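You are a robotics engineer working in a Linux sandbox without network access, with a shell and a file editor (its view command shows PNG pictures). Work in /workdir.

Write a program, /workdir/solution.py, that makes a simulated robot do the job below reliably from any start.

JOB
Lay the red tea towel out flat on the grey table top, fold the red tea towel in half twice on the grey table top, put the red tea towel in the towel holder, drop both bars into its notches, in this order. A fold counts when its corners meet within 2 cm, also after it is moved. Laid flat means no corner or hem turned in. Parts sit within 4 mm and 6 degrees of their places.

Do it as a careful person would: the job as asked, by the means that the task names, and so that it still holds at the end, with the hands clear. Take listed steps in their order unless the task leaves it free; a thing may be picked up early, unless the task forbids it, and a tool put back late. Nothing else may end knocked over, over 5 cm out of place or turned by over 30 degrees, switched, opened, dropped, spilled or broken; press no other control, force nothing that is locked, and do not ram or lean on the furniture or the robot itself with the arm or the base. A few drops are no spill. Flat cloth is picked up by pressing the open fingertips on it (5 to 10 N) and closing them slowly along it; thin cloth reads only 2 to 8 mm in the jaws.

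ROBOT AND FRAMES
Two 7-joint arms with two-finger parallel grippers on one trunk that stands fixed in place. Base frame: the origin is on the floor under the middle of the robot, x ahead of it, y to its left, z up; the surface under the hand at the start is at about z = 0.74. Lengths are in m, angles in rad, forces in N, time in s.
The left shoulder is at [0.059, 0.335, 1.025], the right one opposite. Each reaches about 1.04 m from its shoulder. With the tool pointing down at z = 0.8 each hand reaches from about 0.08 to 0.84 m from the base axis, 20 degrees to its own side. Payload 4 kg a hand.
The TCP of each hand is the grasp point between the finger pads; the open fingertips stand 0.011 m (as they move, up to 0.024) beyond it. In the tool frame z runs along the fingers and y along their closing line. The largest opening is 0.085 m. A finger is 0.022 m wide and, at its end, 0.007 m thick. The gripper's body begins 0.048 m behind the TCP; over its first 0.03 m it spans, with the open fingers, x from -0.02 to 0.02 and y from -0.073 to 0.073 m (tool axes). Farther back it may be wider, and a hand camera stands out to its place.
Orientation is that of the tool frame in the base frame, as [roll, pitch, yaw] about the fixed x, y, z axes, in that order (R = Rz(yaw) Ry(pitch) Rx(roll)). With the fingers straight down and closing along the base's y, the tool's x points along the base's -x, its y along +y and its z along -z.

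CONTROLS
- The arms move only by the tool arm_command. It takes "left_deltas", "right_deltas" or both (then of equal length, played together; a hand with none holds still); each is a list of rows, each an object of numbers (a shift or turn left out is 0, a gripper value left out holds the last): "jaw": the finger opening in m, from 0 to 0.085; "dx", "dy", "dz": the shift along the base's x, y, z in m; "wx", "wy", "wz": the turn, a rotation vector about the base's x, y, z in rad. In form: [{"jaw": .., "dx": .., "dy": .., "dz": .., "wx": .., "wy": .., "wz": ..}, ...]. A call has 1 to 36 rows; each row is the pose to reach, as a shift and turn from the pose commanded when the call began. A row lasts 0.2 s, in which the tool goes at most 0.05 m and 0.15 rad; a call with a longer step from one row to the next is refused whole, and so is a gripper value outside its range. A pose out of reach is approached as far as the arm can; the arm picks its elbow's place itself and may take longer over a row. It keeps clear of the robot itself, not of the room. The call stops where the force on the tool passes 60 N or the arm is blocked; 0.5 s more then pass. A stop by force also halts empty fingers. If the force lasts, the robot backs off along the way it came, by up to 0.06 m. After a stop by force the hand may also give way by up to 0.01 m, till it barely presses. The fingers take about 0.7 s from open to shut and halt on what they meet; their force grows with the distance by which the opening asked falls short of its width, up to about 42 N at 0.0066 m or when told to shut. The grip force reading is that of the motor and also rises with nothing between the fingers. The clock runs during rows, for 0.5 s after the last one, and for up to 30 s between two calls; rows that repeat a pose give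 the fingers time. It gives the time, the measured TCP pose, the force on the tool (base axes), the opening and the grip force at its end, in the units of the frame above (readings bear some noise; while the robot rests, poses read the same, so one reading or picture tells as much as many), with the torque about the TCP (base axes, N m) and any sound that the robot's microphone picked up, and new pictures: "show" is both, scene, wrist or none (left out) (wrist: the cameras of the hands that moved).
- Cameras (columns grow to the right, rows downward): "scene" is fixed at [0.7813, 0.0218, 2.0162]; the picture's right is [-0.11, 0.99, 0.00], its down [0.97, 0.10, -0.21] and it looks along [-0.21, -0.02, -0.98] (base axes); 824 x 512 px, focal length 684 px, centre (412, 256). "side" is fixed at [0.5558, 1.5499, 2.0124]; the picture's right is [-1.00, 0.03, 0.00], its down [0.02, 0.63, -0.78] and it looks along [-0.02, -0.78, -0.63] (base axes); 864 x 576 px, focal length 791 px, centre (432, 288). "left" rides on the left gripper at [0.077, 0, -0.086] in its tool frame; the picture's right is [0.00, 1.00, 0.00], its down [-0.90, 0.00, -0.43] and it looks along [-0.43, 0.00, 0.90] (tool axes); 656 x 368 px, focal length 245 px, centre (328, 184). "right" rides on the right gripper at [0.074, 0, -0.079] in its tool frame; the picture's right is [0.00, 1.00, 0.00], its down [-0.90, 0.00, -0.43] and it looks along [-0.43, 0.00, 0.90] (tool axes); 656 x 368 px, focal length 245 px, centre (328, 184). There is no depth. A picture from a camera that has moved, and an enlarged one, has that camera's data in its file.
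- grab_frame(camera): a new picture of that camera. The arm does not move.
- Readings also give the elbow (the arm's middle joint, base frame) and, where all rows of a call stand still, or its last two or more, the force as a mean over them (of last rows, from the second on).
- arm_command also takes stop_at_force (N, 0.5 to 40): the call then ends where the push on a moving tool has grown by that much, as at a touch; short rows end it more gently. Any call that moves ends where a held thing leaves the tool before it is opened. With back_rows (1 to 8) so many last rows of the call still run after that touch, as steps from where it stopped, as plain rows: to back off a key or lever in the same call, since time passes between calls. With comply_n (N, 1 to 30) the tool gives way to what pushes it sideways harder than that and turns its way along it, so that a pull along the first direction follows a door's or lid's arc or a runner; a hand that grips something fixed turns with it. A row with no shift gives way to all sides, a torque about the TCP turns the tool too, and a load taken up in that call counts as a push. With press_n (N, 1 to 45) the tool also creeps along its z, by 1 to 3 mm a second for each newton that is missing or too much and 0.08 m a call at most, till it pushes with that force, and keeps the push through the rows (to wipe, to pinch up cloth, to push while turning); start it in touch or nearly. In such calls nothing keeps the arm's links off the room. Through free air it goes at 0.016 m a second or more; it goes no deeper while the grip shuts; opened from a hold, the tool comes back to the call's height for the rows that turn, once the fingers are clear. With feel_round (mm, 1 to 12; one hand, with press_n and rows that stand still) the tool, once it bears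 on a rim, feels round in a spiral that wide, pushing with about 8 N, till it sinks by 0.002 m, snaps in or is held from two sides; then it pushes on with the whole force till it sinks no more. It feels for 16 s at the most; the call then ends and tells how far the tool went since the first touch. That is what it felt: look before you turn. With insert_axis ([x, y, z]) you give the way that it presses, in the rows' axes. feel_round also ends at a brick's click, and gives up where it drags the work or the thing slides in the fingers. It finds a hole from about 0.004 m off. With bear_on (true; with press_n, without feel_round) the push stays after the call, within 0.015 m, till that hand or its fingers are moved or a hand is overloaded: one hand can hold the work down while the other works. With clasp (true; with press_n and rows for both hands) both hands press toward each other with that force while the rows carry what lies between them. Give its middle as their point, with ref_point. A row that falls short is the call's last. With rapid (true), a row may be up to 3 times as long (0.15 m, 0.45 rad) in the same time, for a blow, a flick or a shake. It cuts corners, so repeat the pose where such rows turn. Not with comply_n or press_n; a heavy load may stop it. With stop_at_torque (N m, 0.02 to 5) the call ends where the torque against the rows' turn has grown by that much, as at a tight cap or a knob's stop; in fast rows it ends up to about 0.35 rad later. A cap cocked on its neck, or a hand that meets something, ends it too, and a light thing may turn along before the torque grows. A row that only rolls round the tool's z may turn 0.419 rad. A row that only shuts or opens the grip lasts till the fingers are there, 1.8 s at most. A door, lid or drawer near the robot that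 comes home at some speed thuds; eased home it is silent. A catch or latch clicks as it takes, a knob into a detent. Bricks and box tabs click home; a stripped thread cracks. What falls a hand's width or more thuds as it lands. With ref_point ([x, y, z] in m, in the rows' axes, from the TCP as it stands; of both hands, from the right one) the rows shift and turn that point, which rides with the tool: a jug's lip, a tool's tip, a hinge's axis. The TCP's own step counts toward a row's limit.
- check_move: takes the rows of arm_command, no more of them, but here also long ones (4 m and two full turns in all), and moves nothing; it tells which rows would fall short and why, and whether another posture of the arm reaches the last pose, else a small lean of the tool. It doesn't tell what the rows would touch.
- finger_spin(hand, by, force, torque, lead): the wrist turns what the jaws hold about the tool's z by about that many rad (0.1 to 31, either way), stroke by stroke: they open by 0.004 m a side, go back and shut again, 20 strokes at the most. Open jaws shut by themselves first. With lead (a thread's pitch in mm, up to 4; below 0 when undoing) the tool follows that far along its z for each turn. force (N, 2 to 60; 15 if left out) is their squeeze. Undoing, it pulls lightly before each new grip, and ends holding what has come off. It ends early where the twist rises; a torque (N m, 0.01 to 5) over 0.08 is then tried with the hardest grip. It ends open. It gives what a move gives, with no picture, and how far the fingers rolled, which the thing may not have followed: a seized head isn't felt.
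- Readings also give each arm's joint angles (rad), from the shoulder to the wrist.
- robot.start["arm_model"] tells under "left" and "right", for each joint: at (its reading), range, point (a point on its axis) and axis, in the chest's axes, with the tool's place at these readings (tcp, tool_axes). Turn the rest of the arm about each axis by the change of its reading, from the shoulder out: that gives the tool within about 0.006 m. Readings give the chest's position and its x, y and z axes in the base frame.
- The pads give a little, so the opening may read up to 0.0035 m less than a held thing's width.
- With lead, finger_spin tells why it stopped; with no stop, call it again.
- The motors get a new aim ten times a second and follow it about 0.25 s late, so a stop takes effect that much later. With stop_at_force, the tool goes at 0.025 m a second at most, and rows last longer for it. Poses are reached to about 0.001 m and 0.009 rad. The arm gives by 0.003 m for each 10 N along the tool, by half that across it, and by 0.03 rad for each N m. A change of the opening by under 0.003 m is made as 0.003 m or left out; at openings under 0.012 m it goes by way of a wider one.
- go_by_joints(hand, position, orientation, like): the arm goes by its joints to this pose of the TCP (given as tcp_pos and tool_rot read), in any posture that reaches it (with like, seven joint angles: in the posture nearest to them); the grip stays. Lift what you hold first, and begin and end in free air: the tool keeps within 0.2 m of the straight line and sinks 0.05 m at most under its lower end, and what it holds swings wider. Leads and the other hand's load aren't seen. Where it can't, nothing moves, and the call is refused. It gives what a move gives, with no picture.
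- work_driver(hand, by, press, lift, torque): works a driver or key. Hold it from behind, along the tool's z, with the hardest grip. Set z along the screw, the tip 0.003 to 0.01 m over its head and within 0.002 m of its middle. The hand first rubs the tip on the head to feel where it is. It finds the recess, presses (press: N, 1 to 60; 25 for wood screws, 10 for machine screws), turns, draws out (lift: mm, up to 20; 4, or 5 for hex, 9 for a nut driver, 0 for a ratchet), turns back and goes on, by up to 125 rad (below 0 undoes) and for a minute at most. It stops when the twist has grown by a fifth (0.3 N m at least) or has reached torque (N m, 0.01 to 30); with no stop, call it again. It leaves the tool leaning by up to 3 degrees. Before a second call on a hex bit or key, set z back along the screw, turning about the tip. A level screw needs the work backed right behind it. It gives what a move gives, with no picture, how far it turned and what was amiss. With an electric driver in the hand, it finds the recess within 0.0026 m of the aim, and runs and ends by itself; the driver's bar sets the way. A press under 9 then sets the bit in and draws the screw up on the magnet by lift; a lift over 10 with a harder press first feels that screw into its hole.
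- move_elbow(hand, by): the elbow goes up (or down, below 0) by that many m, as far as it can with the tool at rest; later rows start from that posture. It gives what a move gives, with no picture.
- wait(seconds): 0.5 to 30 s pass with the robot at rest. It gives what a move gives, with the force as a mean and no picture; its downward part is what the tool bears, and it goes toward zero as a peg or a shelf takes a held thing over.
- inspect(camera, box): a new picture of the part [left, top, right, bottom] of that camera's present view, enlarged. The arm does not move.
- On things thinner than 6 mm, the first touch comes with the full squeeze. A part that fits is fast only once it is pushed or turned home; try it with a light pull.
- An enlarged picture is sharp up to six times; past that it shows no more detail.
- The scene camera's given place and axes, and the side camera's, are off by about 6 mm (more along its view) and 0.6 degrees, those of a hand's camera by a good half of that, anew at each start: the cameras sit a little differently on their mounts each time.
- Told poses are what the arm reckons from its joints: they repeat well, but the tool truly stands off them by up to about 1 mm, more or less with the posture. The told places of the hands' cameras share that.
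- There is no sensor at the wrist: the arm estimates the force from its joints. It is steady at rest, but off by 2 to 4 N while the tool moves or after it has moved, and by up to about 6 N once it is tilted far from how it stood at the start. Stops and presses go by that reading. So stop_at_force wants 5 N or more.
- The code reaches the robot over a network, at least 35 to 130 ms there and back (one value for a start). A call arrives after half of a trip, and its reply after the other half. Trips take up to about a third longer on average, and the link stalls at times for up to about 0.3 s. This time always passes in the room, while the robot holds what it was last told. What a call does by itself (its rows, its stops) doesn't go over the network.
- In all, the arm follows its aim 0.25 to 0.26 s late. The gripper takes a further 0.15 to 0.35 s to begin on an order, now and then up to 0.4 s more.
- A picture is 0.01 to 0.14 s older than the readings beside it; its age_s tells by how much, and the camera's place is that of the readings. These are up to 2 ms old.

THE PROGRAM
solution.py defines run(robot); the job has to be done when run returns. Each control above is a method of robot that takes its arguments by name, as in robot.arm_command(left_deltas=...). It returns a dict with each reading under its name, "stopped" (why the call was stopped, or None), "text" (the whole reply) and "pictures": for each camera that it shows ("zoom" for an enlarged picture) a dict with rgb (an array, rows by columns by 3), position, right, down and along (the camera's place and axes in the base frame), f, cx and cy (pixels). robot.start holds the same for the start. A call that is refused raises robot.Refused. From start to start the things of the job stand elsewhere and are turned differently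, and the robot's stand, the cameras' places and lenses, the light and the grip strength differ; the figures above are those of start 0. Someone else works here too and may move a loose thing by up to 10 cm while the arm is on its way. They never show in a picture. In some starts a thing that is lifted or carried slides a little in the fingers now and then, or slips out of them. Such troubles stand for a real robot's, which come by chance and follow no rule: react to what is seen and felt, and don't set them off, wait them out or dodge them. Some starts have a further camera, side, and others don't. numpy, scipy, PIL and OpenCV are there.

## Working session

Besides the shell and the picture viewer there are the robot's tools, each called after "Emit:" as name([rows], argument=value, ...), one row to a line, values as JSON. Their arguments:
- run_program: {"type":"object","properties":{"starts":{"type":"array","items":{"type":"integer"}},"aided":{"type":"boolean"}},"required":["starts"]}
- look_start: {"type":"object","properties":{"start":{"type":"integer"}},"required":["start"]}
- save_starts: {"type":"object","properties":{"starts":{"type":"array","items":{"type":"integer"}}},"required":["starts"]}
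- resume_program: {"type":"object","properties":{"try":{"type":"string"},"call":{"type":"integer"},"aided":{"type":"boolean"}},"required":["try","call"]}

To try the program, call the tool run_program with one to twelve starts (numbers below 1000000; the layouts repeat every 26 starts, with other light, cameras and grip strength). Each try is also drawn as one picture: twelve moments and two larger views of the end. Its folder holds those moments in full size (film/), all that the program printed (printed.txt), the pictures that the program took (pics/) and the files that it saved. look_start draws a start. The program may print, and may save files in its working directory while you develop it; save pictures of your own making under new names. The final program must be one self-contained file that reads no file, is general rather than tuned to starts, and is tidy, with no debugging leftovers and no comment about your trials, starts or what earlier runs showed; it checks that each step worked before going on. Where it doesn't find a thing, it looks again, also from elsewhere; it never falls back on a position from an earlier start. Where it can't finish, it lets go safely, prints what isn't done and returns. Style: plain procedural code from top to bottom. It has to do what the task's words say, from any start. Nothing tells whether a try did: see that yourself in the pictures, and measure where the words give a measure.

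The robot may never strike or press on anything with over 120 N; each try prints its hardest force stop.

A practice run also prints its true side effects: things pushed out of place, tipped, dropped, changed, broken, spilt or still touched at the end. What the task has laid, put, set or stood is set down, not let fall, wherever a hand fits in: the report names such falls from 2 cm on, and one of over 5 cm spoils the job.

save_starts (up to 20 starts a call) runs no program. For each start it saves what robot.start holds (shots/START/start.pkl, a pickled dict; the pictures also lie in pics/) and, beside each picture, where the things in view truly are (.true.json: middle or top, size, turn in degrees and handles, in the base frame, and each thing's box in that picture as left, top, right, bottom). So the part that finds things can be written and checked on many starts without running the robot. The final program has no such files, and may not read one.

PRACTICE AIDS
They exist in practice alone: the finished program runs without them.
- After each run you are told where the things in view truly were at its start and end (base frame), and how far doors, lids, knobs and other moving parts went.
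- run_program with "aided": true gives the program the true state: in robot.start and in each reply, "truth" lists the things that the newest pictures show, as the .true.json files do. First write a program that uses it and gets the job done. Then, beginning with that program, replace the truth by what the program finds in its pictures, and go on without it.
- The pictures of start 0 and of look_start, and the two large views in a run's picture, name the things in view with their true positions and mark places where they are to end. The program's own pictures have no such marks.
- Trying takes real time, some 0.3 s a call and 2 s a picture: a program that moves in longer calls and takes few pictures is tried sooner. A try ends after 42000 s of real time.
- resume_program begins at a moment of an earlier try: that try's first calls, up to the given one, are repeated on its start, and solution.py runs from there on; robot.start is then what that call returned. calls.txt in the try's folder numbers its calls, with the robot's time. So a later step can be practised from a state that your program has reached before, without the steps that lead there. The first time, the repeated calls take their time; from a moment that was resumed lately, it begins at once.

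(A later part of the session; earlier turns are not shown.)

```bash
cd /workdir; sed -n 740,1235p solution.py
```

```text
# ---------------------------------------------------------------- handling cloth

def finger_short(jaw):
    """How far the open fingertips stay behind the place of the shut ones."""
    return 0.013 * (jaw / 0.085) ** 2.3


def level_lean(hand, xy, yaw, most=0.5):
    """A lean about the closing line that reaches xy, so that both fingertips meet the table together."""
    return reach_lean(hand, at(xy, 0.0), way=along(yaw), most=most)


def side_yaw(hand):
    """The yaw at which the hand's camera stands toward the other hand."""
    return math.pi - SIDE[hand] * math.pi / 2


def zone_view(pics, height=0.002):
    table = S["table"]
    return cloth_view(pics, np.array([table["near"] - 0.03, table["middle"] - 0.42]),
                      np.array([table["far"], table["left"] + 0.03]), height)


def survey_pictures(x=None):
    """Looks at the free part of the table with both hands' cameras."""
    table = S["table"]
    x = table["front"] + 0.13 if x is None else x
    return list(look({h: {**over(h, np.array([x, table["middle"] + SIDE[h] * 0.16]), side_yaw(h), 0.47), "jaw": 0.085}
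                      for h in HANDS}).values())


def survey():
    pics = survey_pictures()
    view = zone_view(pics)
    if view is None:
        raise Retry("the towel is not seen")
    return {**view, "pics": pics}


def tip_again(view, tip):
    """The tip as a closer view shows it: the like tip nearest to it, or else the outline's end in its direction."""
    tips = [t for t in find_tips(view) if norm(t["point"] - tip["point"]) < 0.035 and t["inward"] @ tip["inward"] > 0.5]
    if tips:
        return min(tips, key=lambda t: norm(t["point"] - tip["point"]))
    offsets = view["outline"] - tip["point"]
    close = view["free"] & (np.linalg.norm(offsets, axis=1) < 0.06)
    index = np.argmin(offsets @ tip["inward"] + 0.3 * np.abs(offsets @ across(tip["inward"])) + ~close)
    return {**tip, "point": view["outline"][index]} if close.any() else None


def corner_again(view, corner):
    """The corner as a closer view shows it."""
    tips = [t for t in find_tips(view) if t["clean"]] + [corner_toward(view, -corner["inward"])]
    return next((t for t in tips if t and norm(t["point"] - corner["point"]) < 0.03),
                corner if off_outline(view, corner["point"]) < corner["blunt"] + 0.008 else None)


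def close_look(aims, find):
    """Looks closely at a tip with each hand, (tip, yaw) for each, and gives the tips as they are found from there."""
    pics = look({h: {**over(h, t["point"] + 0.02 * t["inward"], yaw, 0.225, 0.24), "jaw": 0.07} for h, (t, yaw) in aims.items()})
    found = {}
    for hand, (tip, _) in aims.items():
        view = cloth_view([pics[hand]], tip["point"] - 0.14, tip["point"] + 0.14)
        found[hand] = view and find(view, tip)
        if not found[hand]:
            raise Retry("the towel is not where it was")
    return found


def find_mount(pics, xy):
    """The shift and turn of a hand's camera at which its pictures of the spread towel round xy agree best."""
    x, y = np.meshgrid(*(np.arange(c - 0.18, c + 0.18, 0.003) for c in xy), indexing="ij")
    grid = np.stack([x, y, np.full_like(x, TOP + 0.002)], -1)
    doubt, fix = np.array([0.004, 0.004, 0.012, 0.006, 0.006, 0.006]), np.zeros(6)

    def misfit(fix, blur, shown=None):
        rgb, seen = map(np.array, zip(*(sample(remounted(pic, fix * doubt), grid) for pic in pics)))
        shown = ndimage.binary_erosion(seen, np.ones((1, 4 * blur + 1, 4 * blur + 1))) if shown is None else shown
        red = ndimage.gaussian_filter(np.log((rgb[..., 0] + 6) / (rgb[..., 1] + 6)), (0, blur, blur))
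        return (red - (red * shown).sum(0) / np.maximum(shown.sum(0), 1))[shown], shown

    for blur in (4, 4, 4, 3, 3, 2, 2, 1, 1, 1, 1):
        error, shown = misfit(fix, blur)
        slopes = np.array([(misfit(fix + 0.1 * step, blur, shown)[0] - error) / 0.1 for step in np.eye(6)])
        weighted = slopes / (error.var() + error ** 2) / (60 * blur ** 2)
        fix = fix - np.linalg.solve(weighted @ slopes.T + np.eye(6), weighted @ error + fix)
    return fix * doubt if np.abs(fix).max() < 4 else np.zeros(6)


def calibrate(view):
    """Finds how the hands' cameras sit on their mounts, from pictures of the spread towel at several yaws and heights."""
    spots = {h: view["middle"] + [0.0, SIDE[h] * 0.16] for h in HANDS}
    shots = [look({h: over(h, spots[h], side_yaw(h) + SIDE[h] * by, height, 0.2) for h in HANDS})
             for by, height in ((0.0, 0.26), (math.pi / 2, 0.3), (math.pi, 0.26), (math.pi, 0.44), (math.pi / 2, 0.44))]
    S["mount"] = {h: find_mount([shot[h] for shot in shots] + [pic], spots[h]) for h, pic in zip(HANDS, view["pics"])}
    S["calibrated"] = True


def edge_from(view, origin, way, band=0.03):
    """How far the outline lies from origin along way."""
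    line = view["outline"] - origin
    far = line @ way
    far = far[(np.abs(line @ across(way)) < band) & (far > 0)]
    return float(np.median(far)) if len(far) else 0.0


def outline_box(view, way):
    """The rectangle that fits the outline, its length about along way; and how far the outline falls short or spills over."""
    angle = math.radians(cv2.minAreaRect(view["outline"].astype(np.float32))[2])
    way, middle = along(heading(way) + wrap(angle - heading(way), math.pi / 2)), view["middle"]
    for _ in range(3):
        ahead, behind = (edge_from(view, middle, s * way, 0.06) for s in (1, -1))
        length, middle = ahead + behind, middle + way * (ahead - behind) / 2
        cuts = [middle + s * way * 0.33 * length for s in (1, -1)]
        sides = np.array([[edge_from(view, cut, s * across(way), 0.12 * length) for s in (1, -1)] for cut in cuts])
        cuts = [cut + across(way) * (left - right) / 2 for cut, (left, right) in zip(cuts, sides)]
        middle, way, breadth = np.mean(cuts, 0), unit(cuts[0] - cuts[1]), sides.sum() / 2
    own = (view["outline"] - middle) @ np.array([way, across(way)]).T
    out = np.max(np.abs(own) - [length / 2, breadth / 2], axis=1)
    blunt = [np.min(np.linalg.norm(own - [u * length / 2, v * breadth / 2], axis=1)) for u in (-1, 1) for v in (-1, 1)]
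    return {"view": view, "middle": middle, "way": way, "length": length, "breadth": breadth,
            "short": max(-out.min(), 0.7 * max(blunt)), "spill": out.max()}


def measure(view):
    """Looks at both ends of the spread towel from close above; gives the rectangle that fits it."""
    box = outline_box(view, [0.0, 1.0])
    by = heading(box["way"]) - math.pi / 2
    pics = look({h: over(h, box["middle"] + SIDE[h] * box["way"] * 0.2, side_yaw(h) + by, 0.27, 0.2) for h in HANDS})
    pics = view["pics"] + list(pics.values())
    view = zone_view(pics)
    if view is None:
        raise Retry("the towel is not where it was")
    return outline_box(view, box["way"])


def pinch(jobs, tilt=0.0):
    """Takes the cloth's edge: the inner finger stays pressed on the cloth, and the outer one comes in from just off it.

    A job is (edge, inward, depth, yaw). A tilt sets the outer finger lower."""
    goals, ways = {}, {}
    for hand, (edge, inward, depth, yaw) in jobs.items():
        closing, gap = across(along(yaw)) * np.sign(across(along(yaw)) @ inward), depth + 0.012
        xy = edge + depth * inward - closing * gap / 2
        lean = reach_lean(hand, at(xy, 0.0), tilt * closing, along(yaw), 0.75)
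        lean = reach_lean(hand, at(xy, 0.0)) if lean is None else lean
        if lean is None:
            raise Retry("the towel is out of reach")
        low = 0.007 - finger_short(gap) + 0.011 * math.sin(norm(lean))
        goals[hand] = [{"tip": at(xy, 0.06), "yaw": yaw, "lean": lean, "jaw": gap}, {"tip": at(xy, 0.018)}, {"tip": at(xy, low)}]
        ways[hand] = np.r_[closing * gap / 2, 0.0]
    move(goals, speed=0.18)
    parts = np.r_[np.ones(4), np.linspace(1, 0, 8), 0.0]
    play({h: [{**S[h], "jaw": S[h]["jaw"] * k, "tip": S[h]["tip"] + (1 - k) * way} for k in parts] for h, way in ways.items()},
         press_n=7)
    return all(width(hand) > FIRM for hand in jobs)


def lifts(hands):
    """Lifts what the hands have pinched a little; if one has no firm hold, they set it down again and let go."""
    spots = {h: S[h]["tip"] for h in hands}
    if all(width(hand) > FIRM for hand in hands):
        try:
            move({h: {"tip": at(spots[h], 0.075)} for h in hands}, speed=0.13, hold=1)
        except Retry as why:
            report("A lift ended early", why)
        if all(holds(hand) for hand in hands):
            return True
        move({h: {"tip": at(spots[h], 0.012)} for h in hands}, speed=0.13)
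    let_go(hands)
    return False


def check_hold(*hands):
    for hand in hands:
        if not holds(hand):
            raise Retry("the %s hand is empty" % hand)


def let_go(hands=HANDS, jaw=0.04):
    """Opens the hands where they are and lifts them clear."""
    move({h: [{"jaw": jaw}, {}, {}, {}, {"tip": at(S[h]["tip"], max(0.1, S[h]["tip"][2] - TOP))}] for h in hands})


def put_down():
    """Draws whatever cloth still hangs from the hands well onto the table, and lets go."""
    hands = [h for h in HANDS if holds(h) and S[h]["tip"][2] > TOP + 0.05]
    if len(hands) == 1:
        hand, table = hands[0], S["table"]
        move({OTHER[hand]: [{"jaw": 0.04}, {"tip": S[OTHER[hand]]["tip"] + [0.0, -SIDE[hand] * 0.1, 0.08]},
                            park(OTHER[hand], table["middle"])]})
        move({hand: [{"tip": at([table["front"] + x, table["middle"]], z), "lean": (0.0, 0.0)}
                     for x, z in ((0.1, 0.55), (0.2, 0.2), (0.3, 0.04))]})
    elif hands:
        shift = at([S["table"]["front"] + 0.25, S["table"]["middle"]], 0.04) - (S["left"]["tip"] + S["right"]["tip"]) / 2
        move({h: [{"tip": S[h]["tip"] + shift * [0.5, 1.0, 0.0]}, {"tip": S[h]["tip"] + shift}] for h in HANDS})
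    let_go()


def recover():
    """Puts down what is held; arms that have got into an awkward posture first go back to the one they began in."""
    for _ in range(2):
        try:
            put_down()
            if all(abs(joints_of(hand)[2]) < 1.3 for hand in HANDS):
                return
        except Retry as why:
            report("The arms go back to their first posture", why)
        go_home()


def pull_taut(most):
    """Draws the hands apart along y until the cloth pulls; gives the span."""
    span = abs(S["left"]["tip"][1] - S["right"]["tip"][1])
    if most > span:
        move({h: {"tip": S[h]["tip"] + [0.0, SIDE[h] * (most - span) / 2, 0.0]} for h in HANDS}, speed=0.025, stop_at_force=5)
    check_hold(*HANDS)
    return norm(tip_of("left") - tip_of("right"))


def pair(x, height, span, y=None, **more):
    """Goals for two hands that hold a line along y."""
    y = S["table"]["middle"] if y is None else y
    return {h: {"tip": at([x, y + SIDE[h] * span / 2], height), **more} for h in HANDS}


def together(*pairs):
    return {h: [p[h] for p in pairs] for h in HANDS}


def tip_yaw(hand, tip):
    """The yaw that pinches a tip so that the cloth will face the other hand at yaw pi, and how far reach turns it aside."""
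    middle = heading(at(tip["point"], 0.0) - SHOULDER[hand]) + math.pi
    for by in sorted(np.arange(-3.1, 3.11, 0.1), key=abs):
        yaw = middle + wrap(heading(tip["inward"]) - SIDE[hand] * math.pi / 2 + by - middle)
        if abs(yaw - middle) < math.pi - 0.25 and level_lean(hand, tip["point"], yaw) is not None:
            return yaw, abs(by)
    return middle, math.pi


def take_tip(hand, tip):
    """Pinches a tip of the towel along its middle line."""
    for depth in (0.04, 0.046, 0.052):
        tip = close_look({hand: (tip, tip_yaw(hand, tip)[0])}, tip_again)[hand]
        pinch({hand: (tip["point"], tip["inward"], depth, tip_yaw(hand, tip)[0])})
        if lifts([hand]):
            return
    raise Retry("a tip of the towel cannot be pinched")


def park(hand, y):
    """The goal where a hand waits while the other one works round y."""
    y = SIDE[hand] * max(SIDE[hand] * y + 0.33, 0.1)
    return {"tip": at([S["table"]["front"] + 0.02, y], 0.25), "lean": (0.0, 0.0), "yaw": math.pi}


def draw_in(span, length, end, low=0.01, y=None):
    """Lets the held cloth hang beyond the table's near edge and draws it in over that edge, until the hands are at x = end."""
    near = S["table"]["near"]
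    course = ((near - 0.04, length + 0.04), (near - 0.04, max(0.08, length - 0.13)), (near + 0.04, 0.065),
              (min(near + 0.13, end - 0.03), max(low, 0.028)), (end - 0.01, max(low, 0.016)), (end, low))
    legs = [pair(x, z, span, y, lean=(0.0, 0.0)) for x, z in course]
    move(together(*legs[:2]), speed=0.2)
    check_hold(*HANDS)
    move(together(*legs[2:]), speed=0.17)
    check_hold(*HANDS)


def free_end(pic, held):
    """The tip of a strip of towel that lies farthest from where it is held; None if the picture does not show that end."""
    view = zone_view([pic])
    if view is None:
        return None
    tips = find_tips(view)
    far = np.linalg.norm(view["outline"] - held, axis=1) * (view["outline"][:, 0] < held[0])
    tips = [t for t in tips if t["point"][0] < held[0] and norm(t["point"] - held) > far.max() - 0.05]
    if not tips and view["free"][(far.argmax() + np.arange(-12, 13)) % len(far)].all():
        tips = [tip_at(view, far.argmax())]
    return max(tips, key=lambda t: norm(t["point"] - held) + 0.04 * t["clean"], default=None)


def take_lowest(holder):
    """Hangs the towel from one hand, draws it in over the table's edge and takes its free end with the other hand."""
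    near, middle = S["table"]["near"], S["table"]["middle"]
    taker, side = OTHER[holder], SIDE[holder]
    y = np.clip(0.0, middle - 0.15, middle + 0.15)
    move({holder: [{"tip": at(S[holder]["tip"], 0.2), "lean": (0.0, 0.0)},
                   {"tip": at([near + 0.12, y], 0.6), "yaw": side_yaw(holder)}],
          taker: park(taker, y)})
    check_hold(holder)
    move({holder: [{"tip": at([max(near - 0.07, 0.19), y], height)} for height in (0.6, 0.4)]}, speed=0.2)
    spot = np.array([near + 0.12, y + side * 0.03])
    reply = move({holder: [{"tip": at([near + 0.1, y + side * 0.03], 0.3)}, {"tip": at([near + 0.43, y + side * 0.15], 0.3)}, {}],
                  taker: [{}, {"yaw": side_yaw(holder), "jaw": 0.06}, over(taker, spot, side_yaw(holder), 0.307)]},
                 speed=0.2, show="wrist")
    check_hold(holder)
    tip = free_end(reply["pictures"][taker], S[holder]["tip"][:2])
    if tip is None:
        pic = look({taker: {**over(taker, spot + [0.08, 0.0], side_yaw(taker), 0.307), "jaw": 0.085}})[taker]
        tip = free_end(pic, S[holder]["tip"][:2])
    if tip is None:
        raise Retry("the towel's free end is not seen")
    take_tip(taker, tip)


def stretch(height, slack, most):
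    """Raises both hands with the cloth between them and pulls it taut; gives the span."""
    hang = pair(S["table"]["near"] + 0.08, height, slack, lean=(0.0, 0.0), yaw=math.pi)
    move(hang)
    return pull_taut(most) - 0.007


def lay_diagonal():
    """Lays the towel down doubled between the hands; gives the span, and the hand at which the upper layer's long hem ends."""
    table = S["table"]
    span = stretch(0.33, 0.4, 0.6)
    end = max(table["near"] + 0.33, 0.62)
    draw_in(span, 0.29, end, 0.045, table["middle"] + 0.015)
    pics = [grab(hand) for hand in HANDS]
    view = zone_view(pics)
    spots = [np.array([end - x, table["middle"] + 0.015 + y]) for x in (0.06, 0.1) for y in (-0.1, -0.05, 0.0, 0.05, 0.1)]
    twist = sum(weave_match(view, spot, [0.0, 1.0]) for spot in spots) if view else 0j
    return span, "left" if twist.imag < 0 else "right"


def hand_over(hand):
    """Sets one hand's end of the towel down and lifts that hand."""
    move({hand: {"tip": at(S[hand]["tip"][:2] - [0.0, SIDE[hand] * 0.025], 0.014)}}, speed=0.1)
    let_go([hand])


def take_peak(hand):
    """Takes the corner of the upper layer that lies on this hand's side; False if no flat corner is there."""
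    held = S[OTHER[hand]]["tip"][:2]
    spot = held + [-0.26, SIDE[hand] * 0.39]
    yaw = side_yaw(OTHER[hand])
    pic = look({hand: {**over(hand, spot, yaw, 0.357), "jaw": 0.07}})[hand]
    view = zone_view([pic])
    tips = find_tips(view) if view else []
    tips = [t for t in tips if norm(t["point"] - spot) < 0.1 and t["angle"] < 2.0 and t["weave"] > 0.3]
    if tips:
        take_tip(hand, max(tips, key=lambda t: norm(t["point"] - held)))
    return bool(tips)


def take_best_tip(view, tried):
    """Pinches the tip of a heap that is most likely a corner and has not been tried yet; gives the hand."""
    def merit(choice):
        hand, tip = choice
        return (0.5 * tip["clean"] + tip["plain"] - tip["bulk"] + 4 * norm(tip["point"] - view["middle"]) + 1.5 * tip["point"][0]
                - 0.7 * tip_yaw(hand, tip)[1] - norm(tip["point"] - SHOULDER[hand][:2])
                - sum(norm(tip["point"] - p) < 0.04 for p in tried))

    tips = find_tips(view) or [tip_at(view, np.argmax(view["outline"] @ along(a))) for a in range(6)]
    hand, tip = max(((h, t) for h in HANDS for t in tips), key=merit)
    tried.append(tip["point"])
    move({OTHER[hand]: park(OTHER[hand], tip["point"][1])})
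    take_tip(hand, tip)
    return hand


def take_top(view):
    """Pinches the top layer alone at the outline's near left end, where a folded towel has its corners; gives the hand."""
    depth = ndimage.distance_transform_edt(view["mask"]) * view["cell"]
    points = np.argwhere(depth >= min(0.025, depth.max())) * view["cell"] + view["low"]
    spot = points[np.argmin(points @ [1.0, -1.0])]
    hand = "left" if spot[1] > 0.0 else "right"
    move({OTHER[hand]: park(OTHER[hand], spot[1])})
    for gap in (0.03, 0.036):
        pinch_ridge({hand: spot}, [1.0, -1.0], gap, 0.006)
        if lifts([hand]):
            return hand
    raise Retry("the towel's top layer cannot be pinched")


def open_out(holder):
    """Finds a diagonal by letting the held towel hang, goes on from there to a long hem, and lays the towel down from that."""
    spans = []
    while len(spans) < 4 and sum(span < 0.5 for span in spans) < 2:
        take_lowest(holder)
        span, keeper = lay_diagonal()
        spans.append(span)
        diagonal = span > math.hypot(LONG, SHORT) - (0.05 if keeper == holder else 0.1)
        holder = keeper if diagonal else OTHER[holder]
        hand_over(OTHER[holder])
        if diagonal and take_peak(OTHER[holder]):
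            span = stretch(0.39, 0.38, LONG)
            draw_in(span, SHORT, S["table"]["front"] + SHORT - 0.015, 0.014)
            let_go()
            return
    raise Retry("the towel does not open")


def hem_corners(view, side):
    """The corners of the near (side -1) or far (side 1) long hem, by hand; None if no such hem lies about along y."""
    ends = {h: corner_toward(view, np.array([side, SIDE[h]])) for h in HANDS}
    if all(ends.values()):
        left, right = (ends[h]["point"] for h in HANDS)
        straight = all(off_outline(view, p) < 0.045 for p in np.linspace(left, right, 12))
        if straight and unit(left - right)[1] > 0.75 and LONG - 0.06 < norm(left - right) < LONG + 0.025:
            return ends
    return None


def lay_from_hem(ends, deeper):
    """Takes the near hem by its corners, lets the towel hang from it, and draws it in over the table's edge."""
    way = unit(ends["left"]["point"] - ends["right"]["point"])
    yaws = {h: side_yaw(h) + heading(way) - math.pi / 2 for h in HANDS}
    ends = close_look({h: (ends[h], yaws[h]) for h in HANDS}, corner_again)
    pinch({h: (ends[h]["point"] - SIDE[h] * 0.014 * way, -across(way), 0.033 + deeper, yaws[h]) for h in HANDS})
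    if not lifts(HANDS):
        return False
    span = norm(S["left"]["tip"] - S["right"]["tip"])
    move({h: {**goal, "yaw": side_yaw(h)}
          for h, goal in pair(S["table"]["near"] + 0.08, SHORT + 0.04, span - 0.004, lean=(0.0, 0.0)).items()})
    check_hold(*HANDS)
    draw_in(span - 0.002, SHORT, S["table"]["front"] + SHORT - 0.02, 0.008)
    move({h: [{"jaw": 0.04, "tip": S[h]["tip"] + [0.018, 0.0, 0.0]}, {}, {}, {}, {"tip": S[h]["tip"] + [0.055, 0.0, 0.0]}]
          for h in HANDS}, speed=0.08)
    let_go()
    return True


def fingertip(hand, xy, height):
    """The goal at which the shut fingers end so high over the table."""
    lean = reach_lean(hand, at(xy, 0.0))
    if lean is None:
        raise Retry("the towel is out of reach")
    return {"tip": at(xy, height + 0.011 * math.sin(norm(lean))), "yaw": math.pi, "lean": lean, "jaw": 0.0}


def smooth(hand, corner, middle):
    """Holds the towel's middle down with the other hand and strokes outward over a turned-in corner, to open it."""
    holder, spot = OTHER[hand], middle - [0.0, SIDE[hand] * 0.03]
    start, end, back = (corner["point"] + inset * corner["inward"] for inset in (0.075, 0.002, 0.018))
    move({holder: [fingertip(holder, spot, height) for height in (0.15, 0.15, 0.02, 0.006)],
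          hand: [fingertip(hand, start + [0.0, SIDE[hand] * 0.06], 0.15), fingertip(hand, start, 0.05)]}, speed=0.2)
    play({holder: [S[holder]] * 5}, press_n=8, bear_on=True)
    move({hand: [fingertip(hand, xy, height)
                 for xy, height in ((start, 0.012), (start, GLIDE), (end, GLIDE), (back, 0.02), (back, 0.05))]}, speed=0.12)
    move({h: {"tip": at(S[h]["tip"], 0.15)} for h in HANDS})


def is_flat(box, lays):
    """Whether the outline has the towel's full size and four whole corners; often pinched corners may curl up a little more."""
    blunt = 0.012 if lays < 3 else 0.0135 if lays < 5 else 0.015
    hems = [hem_corners(box["view"], side) for side in (1, -1)]
    return (box["length"] > LONG - 0.016 and box["breadth"] > SHORT + 0.003 and max(box["short"], box["spill"]) < 0.0115
            and all(hem and all(corner["blunt"] < blunt for corner in hem.values()) for hem in hems))


def is_stuck(view, lays):
    """Whether laying the towel from a long hem will not do: it is not spread enough, or a short hem has stayed turned in."""
    spread = view["area"] / (LONG * SHORT)
    if not lays:
        return spread < 0.62
    return lays == 7 or spread < 0.8 or outline_box(view, [0.0, 1.0])["length"] < LONG - 0.024


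def lay_flat(folded):
    """Works on the towel until it lies flat with its long hems along y; gives the rectangle that fits it.

    It is laid from one long hem and then from the other, so that no corner stays curled from the first pinches."""
    lays, misses, tried, smoothed = 0, 0, [], False
    while time_left() > TIME_TO_FINISH:
        try:
            view = survey()
            spread, near = view["area"] / (LONG * SHORT), hem_corners(view, -1)
            if spread > 0.8 and not S["calibrated"]:
                calibrate(view)
            elif lays > 1 and spread > 0.97 and is_flat(box := measure(view), lays):
                return box
            elif not near or misses == 3 or is_stuck(view, lays):
                lays, misses, smoothed = 0, 0, False
                by_top, folded = folded, not folded
                open_out(take_top(view) if by_top else take_best_tip(view, tried))
                folded = False
            else:
                turned_in = [h for h in HANDS if near[h]["blunt"] > (0.016 if lays else 0.0125) and lays != 1 and not smoothed]
                for hand in turned_in:
                    smooth(hand, near[hand], view["middle"])
                smoothed = bool(turned_in)
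                if not turned_in:
                    lays, misses = (lays + 1, 0) if lay_from_hem(near, 0.004 * misses) else (lays, misses + 1)
        except SETBACKS as why:
            report("Laying the towel flat goes on", why)
            misses = min(misses + 1, 3)
            recover()
    raise Trouble("the towel does not lie flat")


# ---------------------------------------------------------------- folding

def pinch_ridge(spots, closing, gap, base=0.0):
```

```bash
cd /workdir; sed -n 1233,1512p solution.py; sed -n 1765,1880p solution.py
```

```text
# ---------------------------------------------------------------- folding

def pinch_ridge(spots, closing, gap, base=0.0):
    """Presses both fingertips of each hand on the cloth and shuts them evenly, so that a ridge rises at its spot."""
    goals = {}
    for hand, xy in spots.items():
        yaw = pick_yaw(hand, at(xy, 0.0), closing, near=side_yaw(hand))
        lean = level_lean(hand, xy, yaw)
        if lean is None:
            raise Retry("the towel is out of reach")
        low = 0.008 - finger_short(gap) + 0.011 * math.sin(norm(lean))
        goals[hand] = [{"tip": at(xy, base + height), "yaw": yaw, "lean": lean, "jaw": gap} for height in (0.06, 0.02, low)]
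    move(goals, speed=0.18)
    play({h: [{**S[h], "jaw": gap * k} for k in [1.0] * 6 + list(np.linspace(1, 0, 8)[1:]) + [0.0]] for h in spots}, press_n=8)


def strip_y():
    """Where along y the doubled towel is laid: as near the robot's middle as the table, the holder and the bars allow."""
    return np.clip(-0.1, S["table"]["right"] + LONG / 2 + 0.03, S["table"]["left"] - LONG / 2 - 0.04)


def stripes(view, spot, way):
    """The towel's redness along a line through spot."""
    return read_off(view, "red", spot + np.arange(-0.04, 0.04, 0.001)[:, None, None] * way
                    + np.arange(-0.015, 0.015, 0.001)[:, None] * across(way)).mean(1)


def stripe_shift(pattern, view, spot, way, reach):
    """How far along way from spot a pattern of stripes fits best."""
    return max(np.arange(-reach, reach, 0.0005),
               key=lambda shift: np.corrcoef(pattern, stripes(view, spot + shift * way, way))[0, 1])


def middle_end(box, hand):
    """Where the towel's long middle line meets this hand's end. The stripes are followed, as the towel may lie bowed."""
    view, way, side = box["view"], SIDE[hand] * box["way"], across(box["way"])
    spot = box["middle"] + side * (edge_from(view, box["middle"], side, 0.05) - edge_from(view, box["middle"], -side, 0.05)) / 2
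    pattern = stripes(view, spot, side)
    for _ in range(4):
        spot = spot + way * (box["length"] / 2 - 0.02) / 4
        spot = spot + side * stripe_shift(pattern, view, spot, side, 0.01)
    return spot + way * edge_from(view, spot, way, 0.015)


def first_fold(box):
    """Lifts the flat towel by its long middle line, so that it hangs doubled, and draws it in over the table's edge.

    The right hand keeps its hold, which has both layers evenly, for the second fold."""
    way, table, ends = box["way"], S["table"], {h: middle_end(box, h) for h in HANDS}
    for inset, gap in ((0.016, 0.034), (0.022, 0.04), (0.016, 0.03)):
        pinch_ridge({h: ends[h] - SIDE[h] * inset * way for h in HANDS}, across(way), gap)
        if lifts(HANDS):
            break
    else:
        raise Retry("the towel's middle cannot be pinched")
    span, y = norm(S["left"]["tip"] - S["right"]["tip"]), strip_y()
    move({h: {**goal, "yaw": side_yaw(h)} for h, goal in pair(box["middle"][0], 0.21, span - 0.006, y).items()}, speed=0.15)
    check_hold(*HANDS)
    draw_in(span - 0.003, SHORT / 2, table["front"] + SHORT / 2 - 0.01, 0.01, y)
    let_go(["left"], jaw=0.014)


def corner_near(view, guess, u, v):
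    """The corner of the outline near guess whose two edges face along u and v."""
    if view is not None:
        inside = guess - 0.045 * u - 0.025 * v
        inside = inside + u * (edge_from(view, inside, u, 0.008) - 0.022)
        corner = inside + 0.022 * u + v * edge_from(view, inside, v, 0.01)
        if norm(corner - guess) < 0.03:
            return corner
    raise Retry("the towel is not where it was")


def see_strip():
    """Gives the doubled towel's near and far corner on the left, having made sure that no layer stands out anywhere.

    The left hand's camera sees the loose hems; the fold itself lies just beyond the right hand's fingers."""
    way, out = np.array([0.0, 1.0]), np.array([1.0, 0.0])
    far_right = S["right"]["tip"][:2] + END_INSET * (out - way)
    middle = far_right + LONG / 2 * way - SHORT / 4 * out
    view = zone_view([look({"left": {**over("left", middle + ahead * way, yaw, height, 0.2), "jaw": 0.085}})["left"]
                      for ahead, yaw, height in ((0.2, side_yaw("left"), 0.27), (-0.02, math.pi, 0.38))], 0.004)
    near_right = corner_near(view, far_right - SHORT / 2 * out, -way, -out)
    near_left = corner_near(view, near_right + LONG * way, way, -out)
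    far_left = far_right + way * ((corner_near(view, far_right + LONG * way, way, out) - far_right) @ way)
    ends = np.array([far_right - near_right, far_left - near_left])
    if max(off_outline(view, p) for p in np.linspace(near_right, near_left, 26)) > 0.02 or np.abs(ends @ way).max() > 0.016:
        raise Retry("the layers of the first fold do not lie on each other")
    if np.abs(ends @ out - SHORT / 2 - 0.004).max() > 0.0095 or not -0.015 < (near_left - near_right) @ way - LONG < 0.01:
        raise Retry("the corners of the first fold do not meet")
    return near_left, far_left


def check_shape(box, length, breadth, slack):
    """Makes sure that the outline is a rectangle of about that size, as it is only when the layers lie on each other."""
    if max(abs(box["length"] - length), abs(box["breadth"] - breadth), box["short"] - 0.003, box["spill"] - 0.002) > slack:
        raise Retry("the layers of the second fold do not lie on each other")


def check_stack(stack, flat, slack):
    """Makes sure that the twice folded towel is smooth and that, by its stripes, the top layer's corner lies on the others."""
    check_shape(stack, flat["length"] / 2, flat["breadth"] / 2, slack)
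    view, way = stack["view"], stack["way"] * np.sign(stack["way"][1])
    spots = [stack["middle"] + u * (stack["length"] / 2 - 0.03) * way + v * (stack["breadth"] / 2 - 0.03) * across(way)
             for u in np.linspace(-1, 1, 7) for v in np.linspace(-1, 1, 5)]
    guess = stack["middle"] + (way * stack["length"] + across(way) * stack["breadth"]) / 2
    top, bottom, offsets = corner_toward(flat["view"], np.array([1, -1]))["point"], corner_near(view, guess, way, across(way)), []
    for (u, v), (p, q) in zip(itertools.permutations((flat["way"], across(flat["way"]))),
                              itertools.permutations((-way, -across(way)))):
        pattern = stripes(flat["view"], top + 0.06 * u + 0.035 * v, u)
        offsets.append(stripe_shift(pattern, view, bottom + 0.06 * p + 0.035 * q, p, 0.0215))
    if min(weave_match(view, spot, way).real for spot in spots) < 0.43 or norm(offsets) > 0.011:
        raise Retry("the corners of the second fold do not meet")


def take_end(corner, way):
    """Lifts the right end of the first fold, pinching it anew if it slips; gives how far from the fold's edge it is held."""
    out, yaw = -across(way), heading(way) + math.pi
    if lifts(["right"]):
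        return END_INSET - 0.001
    for depth, tilt in ((0.024, 0.0), (0.024, 0.06), (0.027, 0.1)):
        pic = look({"right": {**over("right", corner + END_INSET * way, yaw, 0.24, 0.2), "jaw": 0.06}})["right"]
        view = cloth_view([pic], corner - 0.13, corner + 0.13, 0.006)
        corner = corner_near(view, corner, -way, out)
        pinch({"right": (corner + END_INSET * way, -out, depth, yaw)}, tilt)
        if lifts(["right"]):
            return depth - 0.01
    raise Retry("the doubled towel is not firmly held")


def take_flap(way, hem_length):
    """Swings the held end over like a door, so that its loose corners hang free; the left hand takes them by their faces."""
    out, start = -across(way), S["right"]["tip"][:2]
    legs = [{"tip": at(start + ahead * way - back * out, height), "yaw": heading(way) + math.pi - angle, "lean": lean * way}
            for ahead, back, height, angle, lean in SWING]
    sag = 0.285 + 0.455 * (reach_lean("right", legs[-1]["tip"], legs[-1]["lean"]) @ way)
    corner = legs[-1]["tip"] + np.r_[hem_length * math.sin(sag) * way - 0.008 * out, -hem_length * math.cos(sag)]
    hem, inward, fingers = (np.r_[-math.sin(a) * way, math.cos(a)]
                            for a in (sag - 0.12, sag - 0.12 + math.pi / 2, 0.5 + math.pi / 2))
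    grip = {"yaw": heading(way) + 0.35, "lean": (0.5 - math.pi / 2) * way, "jaw": 0.085}
    move({"right": legs[:3]}, speed=0.15)
    middle = corner + 0.08 * hem + 0.012 * np.r_[out, 0.0]
    move({"right": legs[3:], "left": [{}, {**grip, "tip": middle - 0.1 * fingers}]}, speed=0.15, hold=1)
    for depth in (0.03, 0.042):
        check_hold("right")
        move({"left": [{"tip": middle + depth * inward - 0.075 * fingers, "jaw": 0.085}, {"tip": middle + depth * inward}]},
             speed=0.12, hold=1)
        move({"left": [{"jaw": 0.03}, {}, {"tip": corner + depth * inward}]}, speed=0.08)
        move({"left": [{"jaw": 0.0}, {}]})
        if width("left") > FIRM:
            return depth
        move({"left": [{"jaw": 0.085}, {}, {}]})
    raise Retry("the hanging corners are not firmly held")


def held_depth(pic, planned):
    """How far the hem lies behind the left hand's fingertips, as the right hand's camera sees it."""
    x, z = np.meshgrid(np.arange(0.014, 0.032, 0.001), np.arange(planned - 0.014, planned + 0.016, 0.0005))
    axes, rgb = tool_pose("left")[1], np.asarray(pic["rgb"], np.float32)
    tinted = {**pic, "rgb": np.dstack(tints(rgb, np.ones(rgb.shape[:2], bool)))}
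    tint, shown = sample(tinted, tip_of("left") + x[..., None] * axes[:, 0] - z[..., None] * axes[:, 2])
    red, yellow, light = np.moveaxis(tint, -1, 0)
    bare = ndimage.binary_opening((red < np.where(light < -0.9, 0.4, 0.1)) | (yellow > 0.6 * red + 0.06), np.ones((4, 1))) & shown
    depths = z[bare.argmax(0), 0][bare.any(0) & (bare.argmax(0) > 2)]
    return float(np.median(depths)) + 0.002 if len(depths) > 6 else planned


def second_fold(near_left, far_left):
    """Carries the doubled towel's right end over in both hands and lays it on the left end; gives the middle of the stack."""
    way, out = np.array([0.0, 1.0]), np.array([1.0, 0.0])
    move({"left": park("left", far_left[1] - LONG / 2)})
    pinched = take_end(S["right"]["tip"][:2] + END_INSET * (out - way), way)
    depth = take_flap(way, SHORT / 2 - pinched)

    def goals(short, heights, tilt):
        right = at(far_left - (pinched + 0.005) * out - (END_INSET + 0.001 + short) * way, heights[0])
        left = at(near_left + 0.0115 * out - (depth + short) * way, heights[1])
        return {"right": {"tip": right, "yaw": heading(way),
                          "lean": reach_lean("right", right, min(0.3, 2 * short) * way, way if short > 0.1 else None)},
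                "left": {"tip": left, "yaw": heading(way) + math.pi / 2, "lean": 0.17 * out - tilt * way}}

    pics = look(goals(0.13, (0.145, 0.16), 0.55))
    check_hold(*HANDS)
    high = np.minimum(near_left + [0.13, 0.06], [2.0, S["table"]["left"]])
    view = cloth_view([pics["left"]], near_left - [0.06, 0.08], high, 0.008)
    shift = corner_near(view, near_left, way, -out) - near_left
    near_left, far_left, depth = near_left + shift, far_left + shift, held_depth(pics["right"], depth)
    move(together(*(goals(*leg) for leg in LANDING)), speed=0.1)
    check_hold(*HANDS)
    left, right, ahead, aside = S["left"]["tip"], S["right"]["tip"], np.r_[way, 0.0], np.r_[out, 0.0]
    move({"left": [{}, {}, {"jaw": 0.022, "tip": left + 0.006 * UP}, {}, {}, {}, {"tip": left + 0.04 * ahead + 0.012 * UP},
                   {"tip": at(left + 0.06 * ahead, 0.1)}, park("left", near_left[1] - 0.1)],
          "right": [{"jaw": 0.012, "tip": right + 0.002 * aside + 0.001 * UP}, {}, {}, {}, {}, {},
                    {"tip": at(right + 0.002 * aside, 0.05)}, {"tip": at(right - 0.03 * ahead, 0.12)}]})
    return (near_left + far_left) / 2 - way * LONG / 4


def see_stack(hand, middle, way, base=0.0):
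    """Looks at the twice folded towel from above; gives the rectangle that fits it."""
    for _ in range(4):
        yaw = math.pi + wrap(heading(way) - math.pi / 2, math.pi)
        pic = look({hand: {**over(hand, middle, yaw, 0.32, 0.2), "jaw": 0.085}})[hand]
        view = cloth_view([pic], middle - 0.3, middle + 0.3, base + 0.008)
        if view is None:
            break
        if view["free"].all() and norm(view["middle"] - middle) < 0.04:
            return outline_box(view, way)
        middle = view["middle"]
    raise Retry("the folded towel is not seen whole")


def trail(hold, course, end, down):
    """Points (xy, course) on which to lead the towel, like a trailer, until it lies straight along down behind end."""
    axle, path = hold - 0.17 * along(course), []
    while not path or (end - hold) @ along(down) > 0.0025 and len(path) < 250:
        wish = down - math.atan((axle - end) @ across(along(down)) / 0.18)
        hold = hold + 0.005 * along(course + np.clip(3 * wrap(wish - course), -0.6, 0.6))
        course += wrap(heading(hold - axle) - course)
        axle = hold - 0.17 * along(course)
        path.append((hold, course))
    return path[::-6][::-1]


def into_holder(box):
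    """Takes the folded towel by the middle of its second fold and leads it over the holder's side wall, its open end trailing."""
    way, holder = box["way"], S["holder"]
    down = holder[2] - math.pi / 2
    edge = box["middle"] + way * edge_from(box["view"], box["middle"], way, 0.015)
    if not pinch({"right": (edge, -way, 0.02, heading(way) + 1.5 * math.pi)}):
        raise Retry("the folded towel is not firmly held")
    end = holder[:2] + along(down) * (box["length"] / 2 - 0.02)
    goals = []
    for i, (xy, course) in enumerate(trail(S["right"]["tip"][:2], heading(way), end, down)):
        height = min(0.03 * (i + 1.5), np.interp(norm(end - xy), [0.0, 0.03, 0.12, 0.2], [0.024, 0.035, 0.065, 0.07]))
        goals.append({"tip": at(xy, height), "yaw": course + 1.5 * math.pi, "lean": (0.0, 0.0)})
    for part in (goals[:2], goals[2:]):
        if part:
            move({"right": part}, speed=0.12)
        check_hold("right")
    let_go(["right"], jaw=0.03)


def beyond_walls(holder, points):
    """How far each point lies outside the holder; below 0 inside it."""
    own = (points - holder[:2]) @ np.array([along(holder[2]), across(along(holder[2]))]).T
    return np.max(np.abs(own) - HOLDER / 2, axis=1)


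def check_in_holder(flat):
    """Makes sure that the towel lies inside the holder's walls, folded as it was."""
    holder = S["holder"]
    box = see_stack("right", holder[:2], along(holder[2] - math.pi / 2), 0.008)
    if beyond_walls(holder, box["view"]["outline"]).max() > -0.008:
        raise Retry("the towel does not lie inside the holder")
    check_stack(box, flat, 0.008)


def fetch_back():
    """Lifts the towel out of the holder or off its wall, if it lies there, and puts it on the free part of the table."""
    for _ in range(4):
        holder, _ = see_holder()
        pic = look({"right": over("right", holder[:2] + [0.0, 0.1], math.pi, 0.44, 0.22)})["right"]
        view = cloth_view([pic], holder[:2] - 0.3, holder[:2] + [0.3, 0.55], 0.015)
        if view is None:
            return
        cells = np.argwhere(view["mask"][::4, ::4]) * 4
        points = cells * view["cell"] + view["low"]
        depth = ndimage.distance_transform_edt(view["mask"])[tuple(cells.T)] * view["cell"]
        beyond = beyond_walls(holder, points)
        if beyond.min() > 0.0:
            return
        best = np.argmax(np.minimum(depth, 0.03) + np.minimum(np.abs(beyond), 0.06))
        move({"left": park("left", S["table"]["middle"])})
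        pinch_ridge({"right": points[best]}, [0.0, 1.0], 0.05, 0.016 if beyond[best] < 0 else 0.006)
        if holds("right"):
            move({"right": {"tip": at(points[best], 0.55)}}, speed=0.15)
        put_down()


# ---------------------------------------------------------------- the bars


# ---------------------------------------------------------------- the job

def find_holder():
    """Finds the holder roughly in the first pictures, or else in new ones with the hands moved aside."""
    pics = [S["robot"].start["pictures"][name] for name in ("scene", "right", "left")]
    for y in (0.45, 0.15, None):
        for pic in pics:
            if (pose := rough_holder(pic, *EVERYWHERE)) is not None:
                return pose
        if y is not None:
            pics = list(look({h: {"tip": at([0.4, SIDE[h] * y], 0.4), "yaw": math.pi} for h in HANDS}).values()) + [grab("scene")]
    raise Trouble("the holder is not found")


def table_edges(pics):
    x, y = S["holder"][:2]
    return np.array([table_edge(pics, (0.12, y + 0.26), (x - 0.1, y + 0.7), 0, 1),
                     table_edge(pics, (x - 0.2, y + 0.55), (x + 0.25, y + 1.0), 1, -1)], float)


def set_zone(near, left, right):
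    S["wall"] = left - TABLE[1]
    S["table"] = {"near": near, "front": max(near + 0.035, 0.37), "far": near + TABLE[0], "left": left, "right": right,
                  "middle": max((left + right) / 2, right + LONG / 2 + 0.025)}


def find_zone(scene):
    """Finds the table's near and left edges and the room that holder and bars leave; an edge counts once two looks agree."""
    x, y = S["holder"][:2]
    seen = [table_edges([scene])]
    near, left = np.where(np.isnan(seen[0]), (x - 0.3, y + 0.8), seen[0])
    set_zone(near, left, y + HOLDER[1] / 2)
    edges = np.full(2, np.nan)
    for step in (0.1, 0.03, 0.17, 0.0):
        seen.append(table_edges(survey_pictures(S["table"]["front"] + step)))
        edges = np.where(np.isnan(edges) & (np.abs(seen[-1] - seen[:-1]) < 0.035).any(0), seen[-1], edges)
        if not np.isnan(edges).any():
            break
    else:
        raise Trouble("the table's edges are not found")
    xy = S["holder"][:2] - [0.12, 0.0]
    pic = look({"right": over("right", xy, math.pi, 0.47)})["right"]
    pose = rough_holder(pic, xy - 0.4, xy + 0.4)
    S["holder"] = S["holder"] if pose is None else pose
    ends = [bar[1] + abs(math.sin(bar[2])) * BAR / 2 for bar in rough_bars(pic, xy - 0.4, xy + 0.4)]
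    set_zone(*edges, max([p[1] for p in box_corners(S["holder"], HOLDER, 0.0)] + ends))


def find_things():
    """Finds the holder, the table's edges and the free room on the table."""
    for _ in range(3):
        try:
            S["holder"] = find_holder()
            find_zone(S["robot"].start["pictures"]["scene"])
            return
        except SETBACKS as why:
            report("The table is looked over again", why)
            go_home()
    raise Trouble("the table cannot be looked over")


def stow_towel():
    """Lays the towel flat, folds it twice and puts it in the holder; whenever a check fails, it begins again."""
    begun = carried = False
    while time_left() > TIME_TO_FINISH:
        try:
            if carried:
                let_go(["right"])
                fetch_back()
                carried = False
            if begun:
                recover()
            again, begun = begun, True
            flat = lay_flat(again)
            first_fold(flat)
            middle = second_fold(*see_strip())
            stack = see_stack("right", middle, along(see_holder()[0][2] - math.pi / 2))
            check_stack(stack, flat, 0.02)
            carried = True
            into_holder(stack)
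            check_in_holder(flat)
            return
        except SETBACKS as why:
            report("The towel is begun again", why)
    raise Trouble("the folds did not come right")


def clear_hands():
    """Sets down what a hand still holds, and takes both hands clear of the things."""
    try:
        if holds("right") and width("right") > SHAFT - 0.005:
            leave_bar()
        elif any(holds(hand) for hand in HANDS):
            recover()
        move({h: {"tip": at(S[h]["tip"], max(0.25, S[h]["tip"][2] - TOP)), "jaw": 0.06} for h in HANDS})
    except Retry:
        go_home()


def run(robot):
    S.update(robot=robot, arms=robot.start["arm_model"])
    note(robot.start)
    for hand in HANDS:
        read_hand(hand)
    steps = [(find_things, "finding the things"), (stow_towel, "laying, folding and stowing the towel"),
             (drop_bars, "dropping the bars into their notches")]
    try:
        while steps:
            steps[0][0]()
            steps.pop(0)
        print("The towel lies folded in the holder, and both bars sit in their notches.")
    except (Trouble, *SETBACKS) as why:
        print("Not done: %s (%s)." % ("; ".join(name for _, name in steps), why))
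    clear_hands()
```

```bash
cd /workdir; cat tools/stripchk.py; for d in keep085/*; do echo "== $d"; cat $d/printed.txt | cut -c1-200; done
```

```text
# see_strip's measures on recorded strips (hands' places from the log)
import glob,re,ast,json,pickle,sys
exec(open('/workdir/solution.py').read())
np.set_printoptions(linewidth=250,suppress=True)
def load(f,hand,mount):
    p={a:np.array(b) if isinstance(b,list) else b for a,b in json.load(open(f)).items()}; p['rgb']=cv2.imread(f[:-4]+'png')[...,::-1].copy()
    return {**remounted(p,mount[hand]),'jaw':0.085}
for d in sorted(glob.glob('keep083/*')+glob.glob('keep078/*')):
    L=open(d+'/log.txt').read().split('\n')
    z=[l for l in L if l.startswith('zone')][0]; S['table']=ast.literal_eval(z[5:z.index('}')+1])
    m=[np.array(ast.literal_eval(l[6:l.index(']')+1])) for l in L if l.startswith('mount')]
    if not m: continue
    mount=dict(zip(HANDS,m))
    J={}
    for f in sorted(glob.glob(d+'/pics/*.json')):
        n,c=f.split('/')[-1][:-5].split('_'); J.setdefault(int(n),{})[c]=f
    for k in [i for i,l in enumerate(L) if l.startswith('FOLD1')]:
        la=max(i for i in range(k) if L[i].startswith('[laid]')); tl,tr=[np.array(ast.literal_eval(x)) for x in re.findall(r'[lr]:(\[[^\]]+\])',L[la])]
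        s=L[la+1].strip(); c=np.array(ast.literal_eval(s[:s.index(']]')+2]))
        # the close pictures of the strip: cameras over its two ends
        cand=[]
        for n,p in J.items():
            if 'left' in p and 'right' in p:
                a,b=(np.array(json.load(open(p[h]))['position']) for h in HANDS)
                if abs(a[2]-1.01)<.006 and abs(a[0]-(tl[0]-.072))<.03 and abs(a[1]-(tl[1]-.085))<.04 and abs(b[1]-(tr[1]+.085))<.04: cand.append(n)
        nth=len([i for i in range(k) if L[i].startswith('FOLD1')])
        if len(cand)<=nth: print(d,'no pics'); continue
        n=cand[nth]; N=sorted(J); prev=N[N.index(n)-1]; nxt=N[N.index(n)+1]
        for name,fs in (('far',[(J[n]['left'],'left'),(J[prev]['left'],'left'),(J[prev]['right'],'right')]),):
            if not all(f for f,_ in fs): continue
            view=zone_view([load(f,h,mount) for f,h in fs],0.004)
            way,out=np.array([0.,1]),np.array([1.,0]); far_right=tr[:2]+END_INSET*(out-way)
            try:
                near_right = corner_near(view, far_right - SHORT / 2 * out, -way, -out)
                near_left = corner_near(view, near_right + LONG * way, way, -out)
                fl=corner_near(view, far_right + LONG * way, way, out); far_left = far_right + way * ((fl - far_right) @ way)
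            except Retry as e: print(d[8:],name,e); continue
            hem, ends = np.linspace(near_right, near_left, 26), np.array([far_right - near_right, far_left - near_left])
            gaps = [off_outline(view, point) for point in hem]; f=lambda v:np.round(np.array(v)*1000).astype(int)
            r=np.argsort(c[:,1])
            print('%-12s'%d[8:],'%-4s'%name,'gap',f([max(gaps),max(gaps[1:-1])]),'skew',f(ends@way),'br',f(ends@out-SHORT/2-.003),'len',f((near_left-near_right)@way-LONG),'fl',f(fl[0]-far_left[0]),'cam',f(np.array(json.load(open(J[prev]['right']))['position'])-tr),'| true R',f(c[r[0]]-c[r[1]]),'L',f(c[r[2]]-c[r[3]]))
== keep085/085_start122
Laying the towel flat goes on at 39 s: stopped in row 17 (left hand): the held thing left the tool
The bars are looked for again at 395 s: the bar is not in the hand
The bars are looked for again at 420 s: the bar is not in the hand
The towel lies folded in the holder, and both bars sit in their notches.
== keep085/085_start123
The towel is begun again at 301 s: the layers of the second fold do not lie on each other
The towel is begun again at 576 s: the corners of the second fold do not meet
Laying the towel flat goes on at 683 s: the towel does not open
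A lift ended early at 726 s: stopped in row 4 (right hand): the held thing left the tool
The towel is begun again at 854 s: the corners of the second fold do not meet
Not done: laying, folding and stowing the towel; dropping the bars into their notches (the towel does not lie flat).
== keep085/085_start124
The towel is begun again at 274 s: the corners of the second fold do not meet
The towel is begun again at 573 s: the corners of the second fold do not meet
The bars are looked for again at 867 s: the bar is not in the hand
The bars are looked for again at 895 s: the bar is not in the hand
The bars are looked for again at 920 s: the bar is not in the hand
The bars are looked for again at 972 s: the bar is not in the hand
The bars are looked for again at 1001 s: the bar is not in the hand
The towel lies folded in the holder, and both bars sit in their notches.
== keep085/085_start125
The bars are looked for again at 280 s: the fingers met something beside the bar
The towel lies folded in the holder, and both bars sit in their notches.
== keep085/085_start126
The towel is begun again at 280 s: the corners of the second fold do not meet
The towel is begun again at 546 s: the layers of the second fold do not lie on each other
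Laying the towel flat goes on at 652 s: a hand fell short of its goal
Laying the towel flat goes on at 718 s: a hand fell short of its goal
Laying the towel flat goes on at 807 s: a hand fell short of its goal
Not done: laying, folding and stowing the towel; dropping the bars into their notches (the towel does not lie flat).
== keep085/085_start127
The bars are looked for again at 326 s: the bar is not in the hand
The bars are looked for again at 357 s: the fingers met something beside the bar
The bars are looked for again at 388 s: the fingers met something beside the bar
The towel lies folded in the holder, and both bars sit in their notches.
== keep085/085_start128
The towel is begun again at 205 s: the layers of the first fold do not lie on each other
Laying the towel flat goes on at 232 s: stopped in row 14 (left hand): the held thing left the tool
The towel is begun again at 533 s: the layers of the first fold do not lie on each other
The towel is begun again at 700 s: the layers of the first fold do not lie on each other
The towel is begun again at 876 s: the layers of the first fold do not lie on each other
Not done: laying, folding and stowing the towel; dropping the bars into their notches (the towel does not lie flat).
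== keep085/085_start129
Laying the towel flat goes on at 113 s: the towel does not open
The towel is begun again at 353 s: the corners of the second fold do not meet
Laying the towel flat goes on at 416 s: stopped in row 9 (left hand): the held thing left the tool
Laying the towel flat goes on at 624 s: the towel does not open
The towel is begun again at 1012 s: the corners of the second fold do not meet
Not done: laying, folding and stowing the towel; dropping the bars into their notches (the folds did not come right).
== keep085/085_start130
The towel lies folded in the holder, and both bars sit in their notches.
== keep085/085_start131
A lift ended early at 182 s: stopped in row 4 (left hand): the held thing left the tool
The towel is begun again at 316 s: the corners of the second fold do not meet
Laying the towel flat goes on at 416 s: the towel does not open
Laying the towel flat goes on at 513 s: the towel does not open
The towel is begun again at 759 s: the hanging corners are not firmly held
Laying the towel flat goes on at 805 s: the towel's top layer cannot be pinched
Laying the towel flat goes on at 841 s: the towel is not where it was
Laying the towel flat goes on at 965 s: the towel does not open
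Not done: laying, folding and stowing the towel; dropping the bars into their notches (the towel does not lie flat).
== keep085/085_start132
The towel lies folded in the holder, and both bars sit in their notches.
== keep085/085_start133
The towel lies folded in the holder, and both bars sit in their notches.
```

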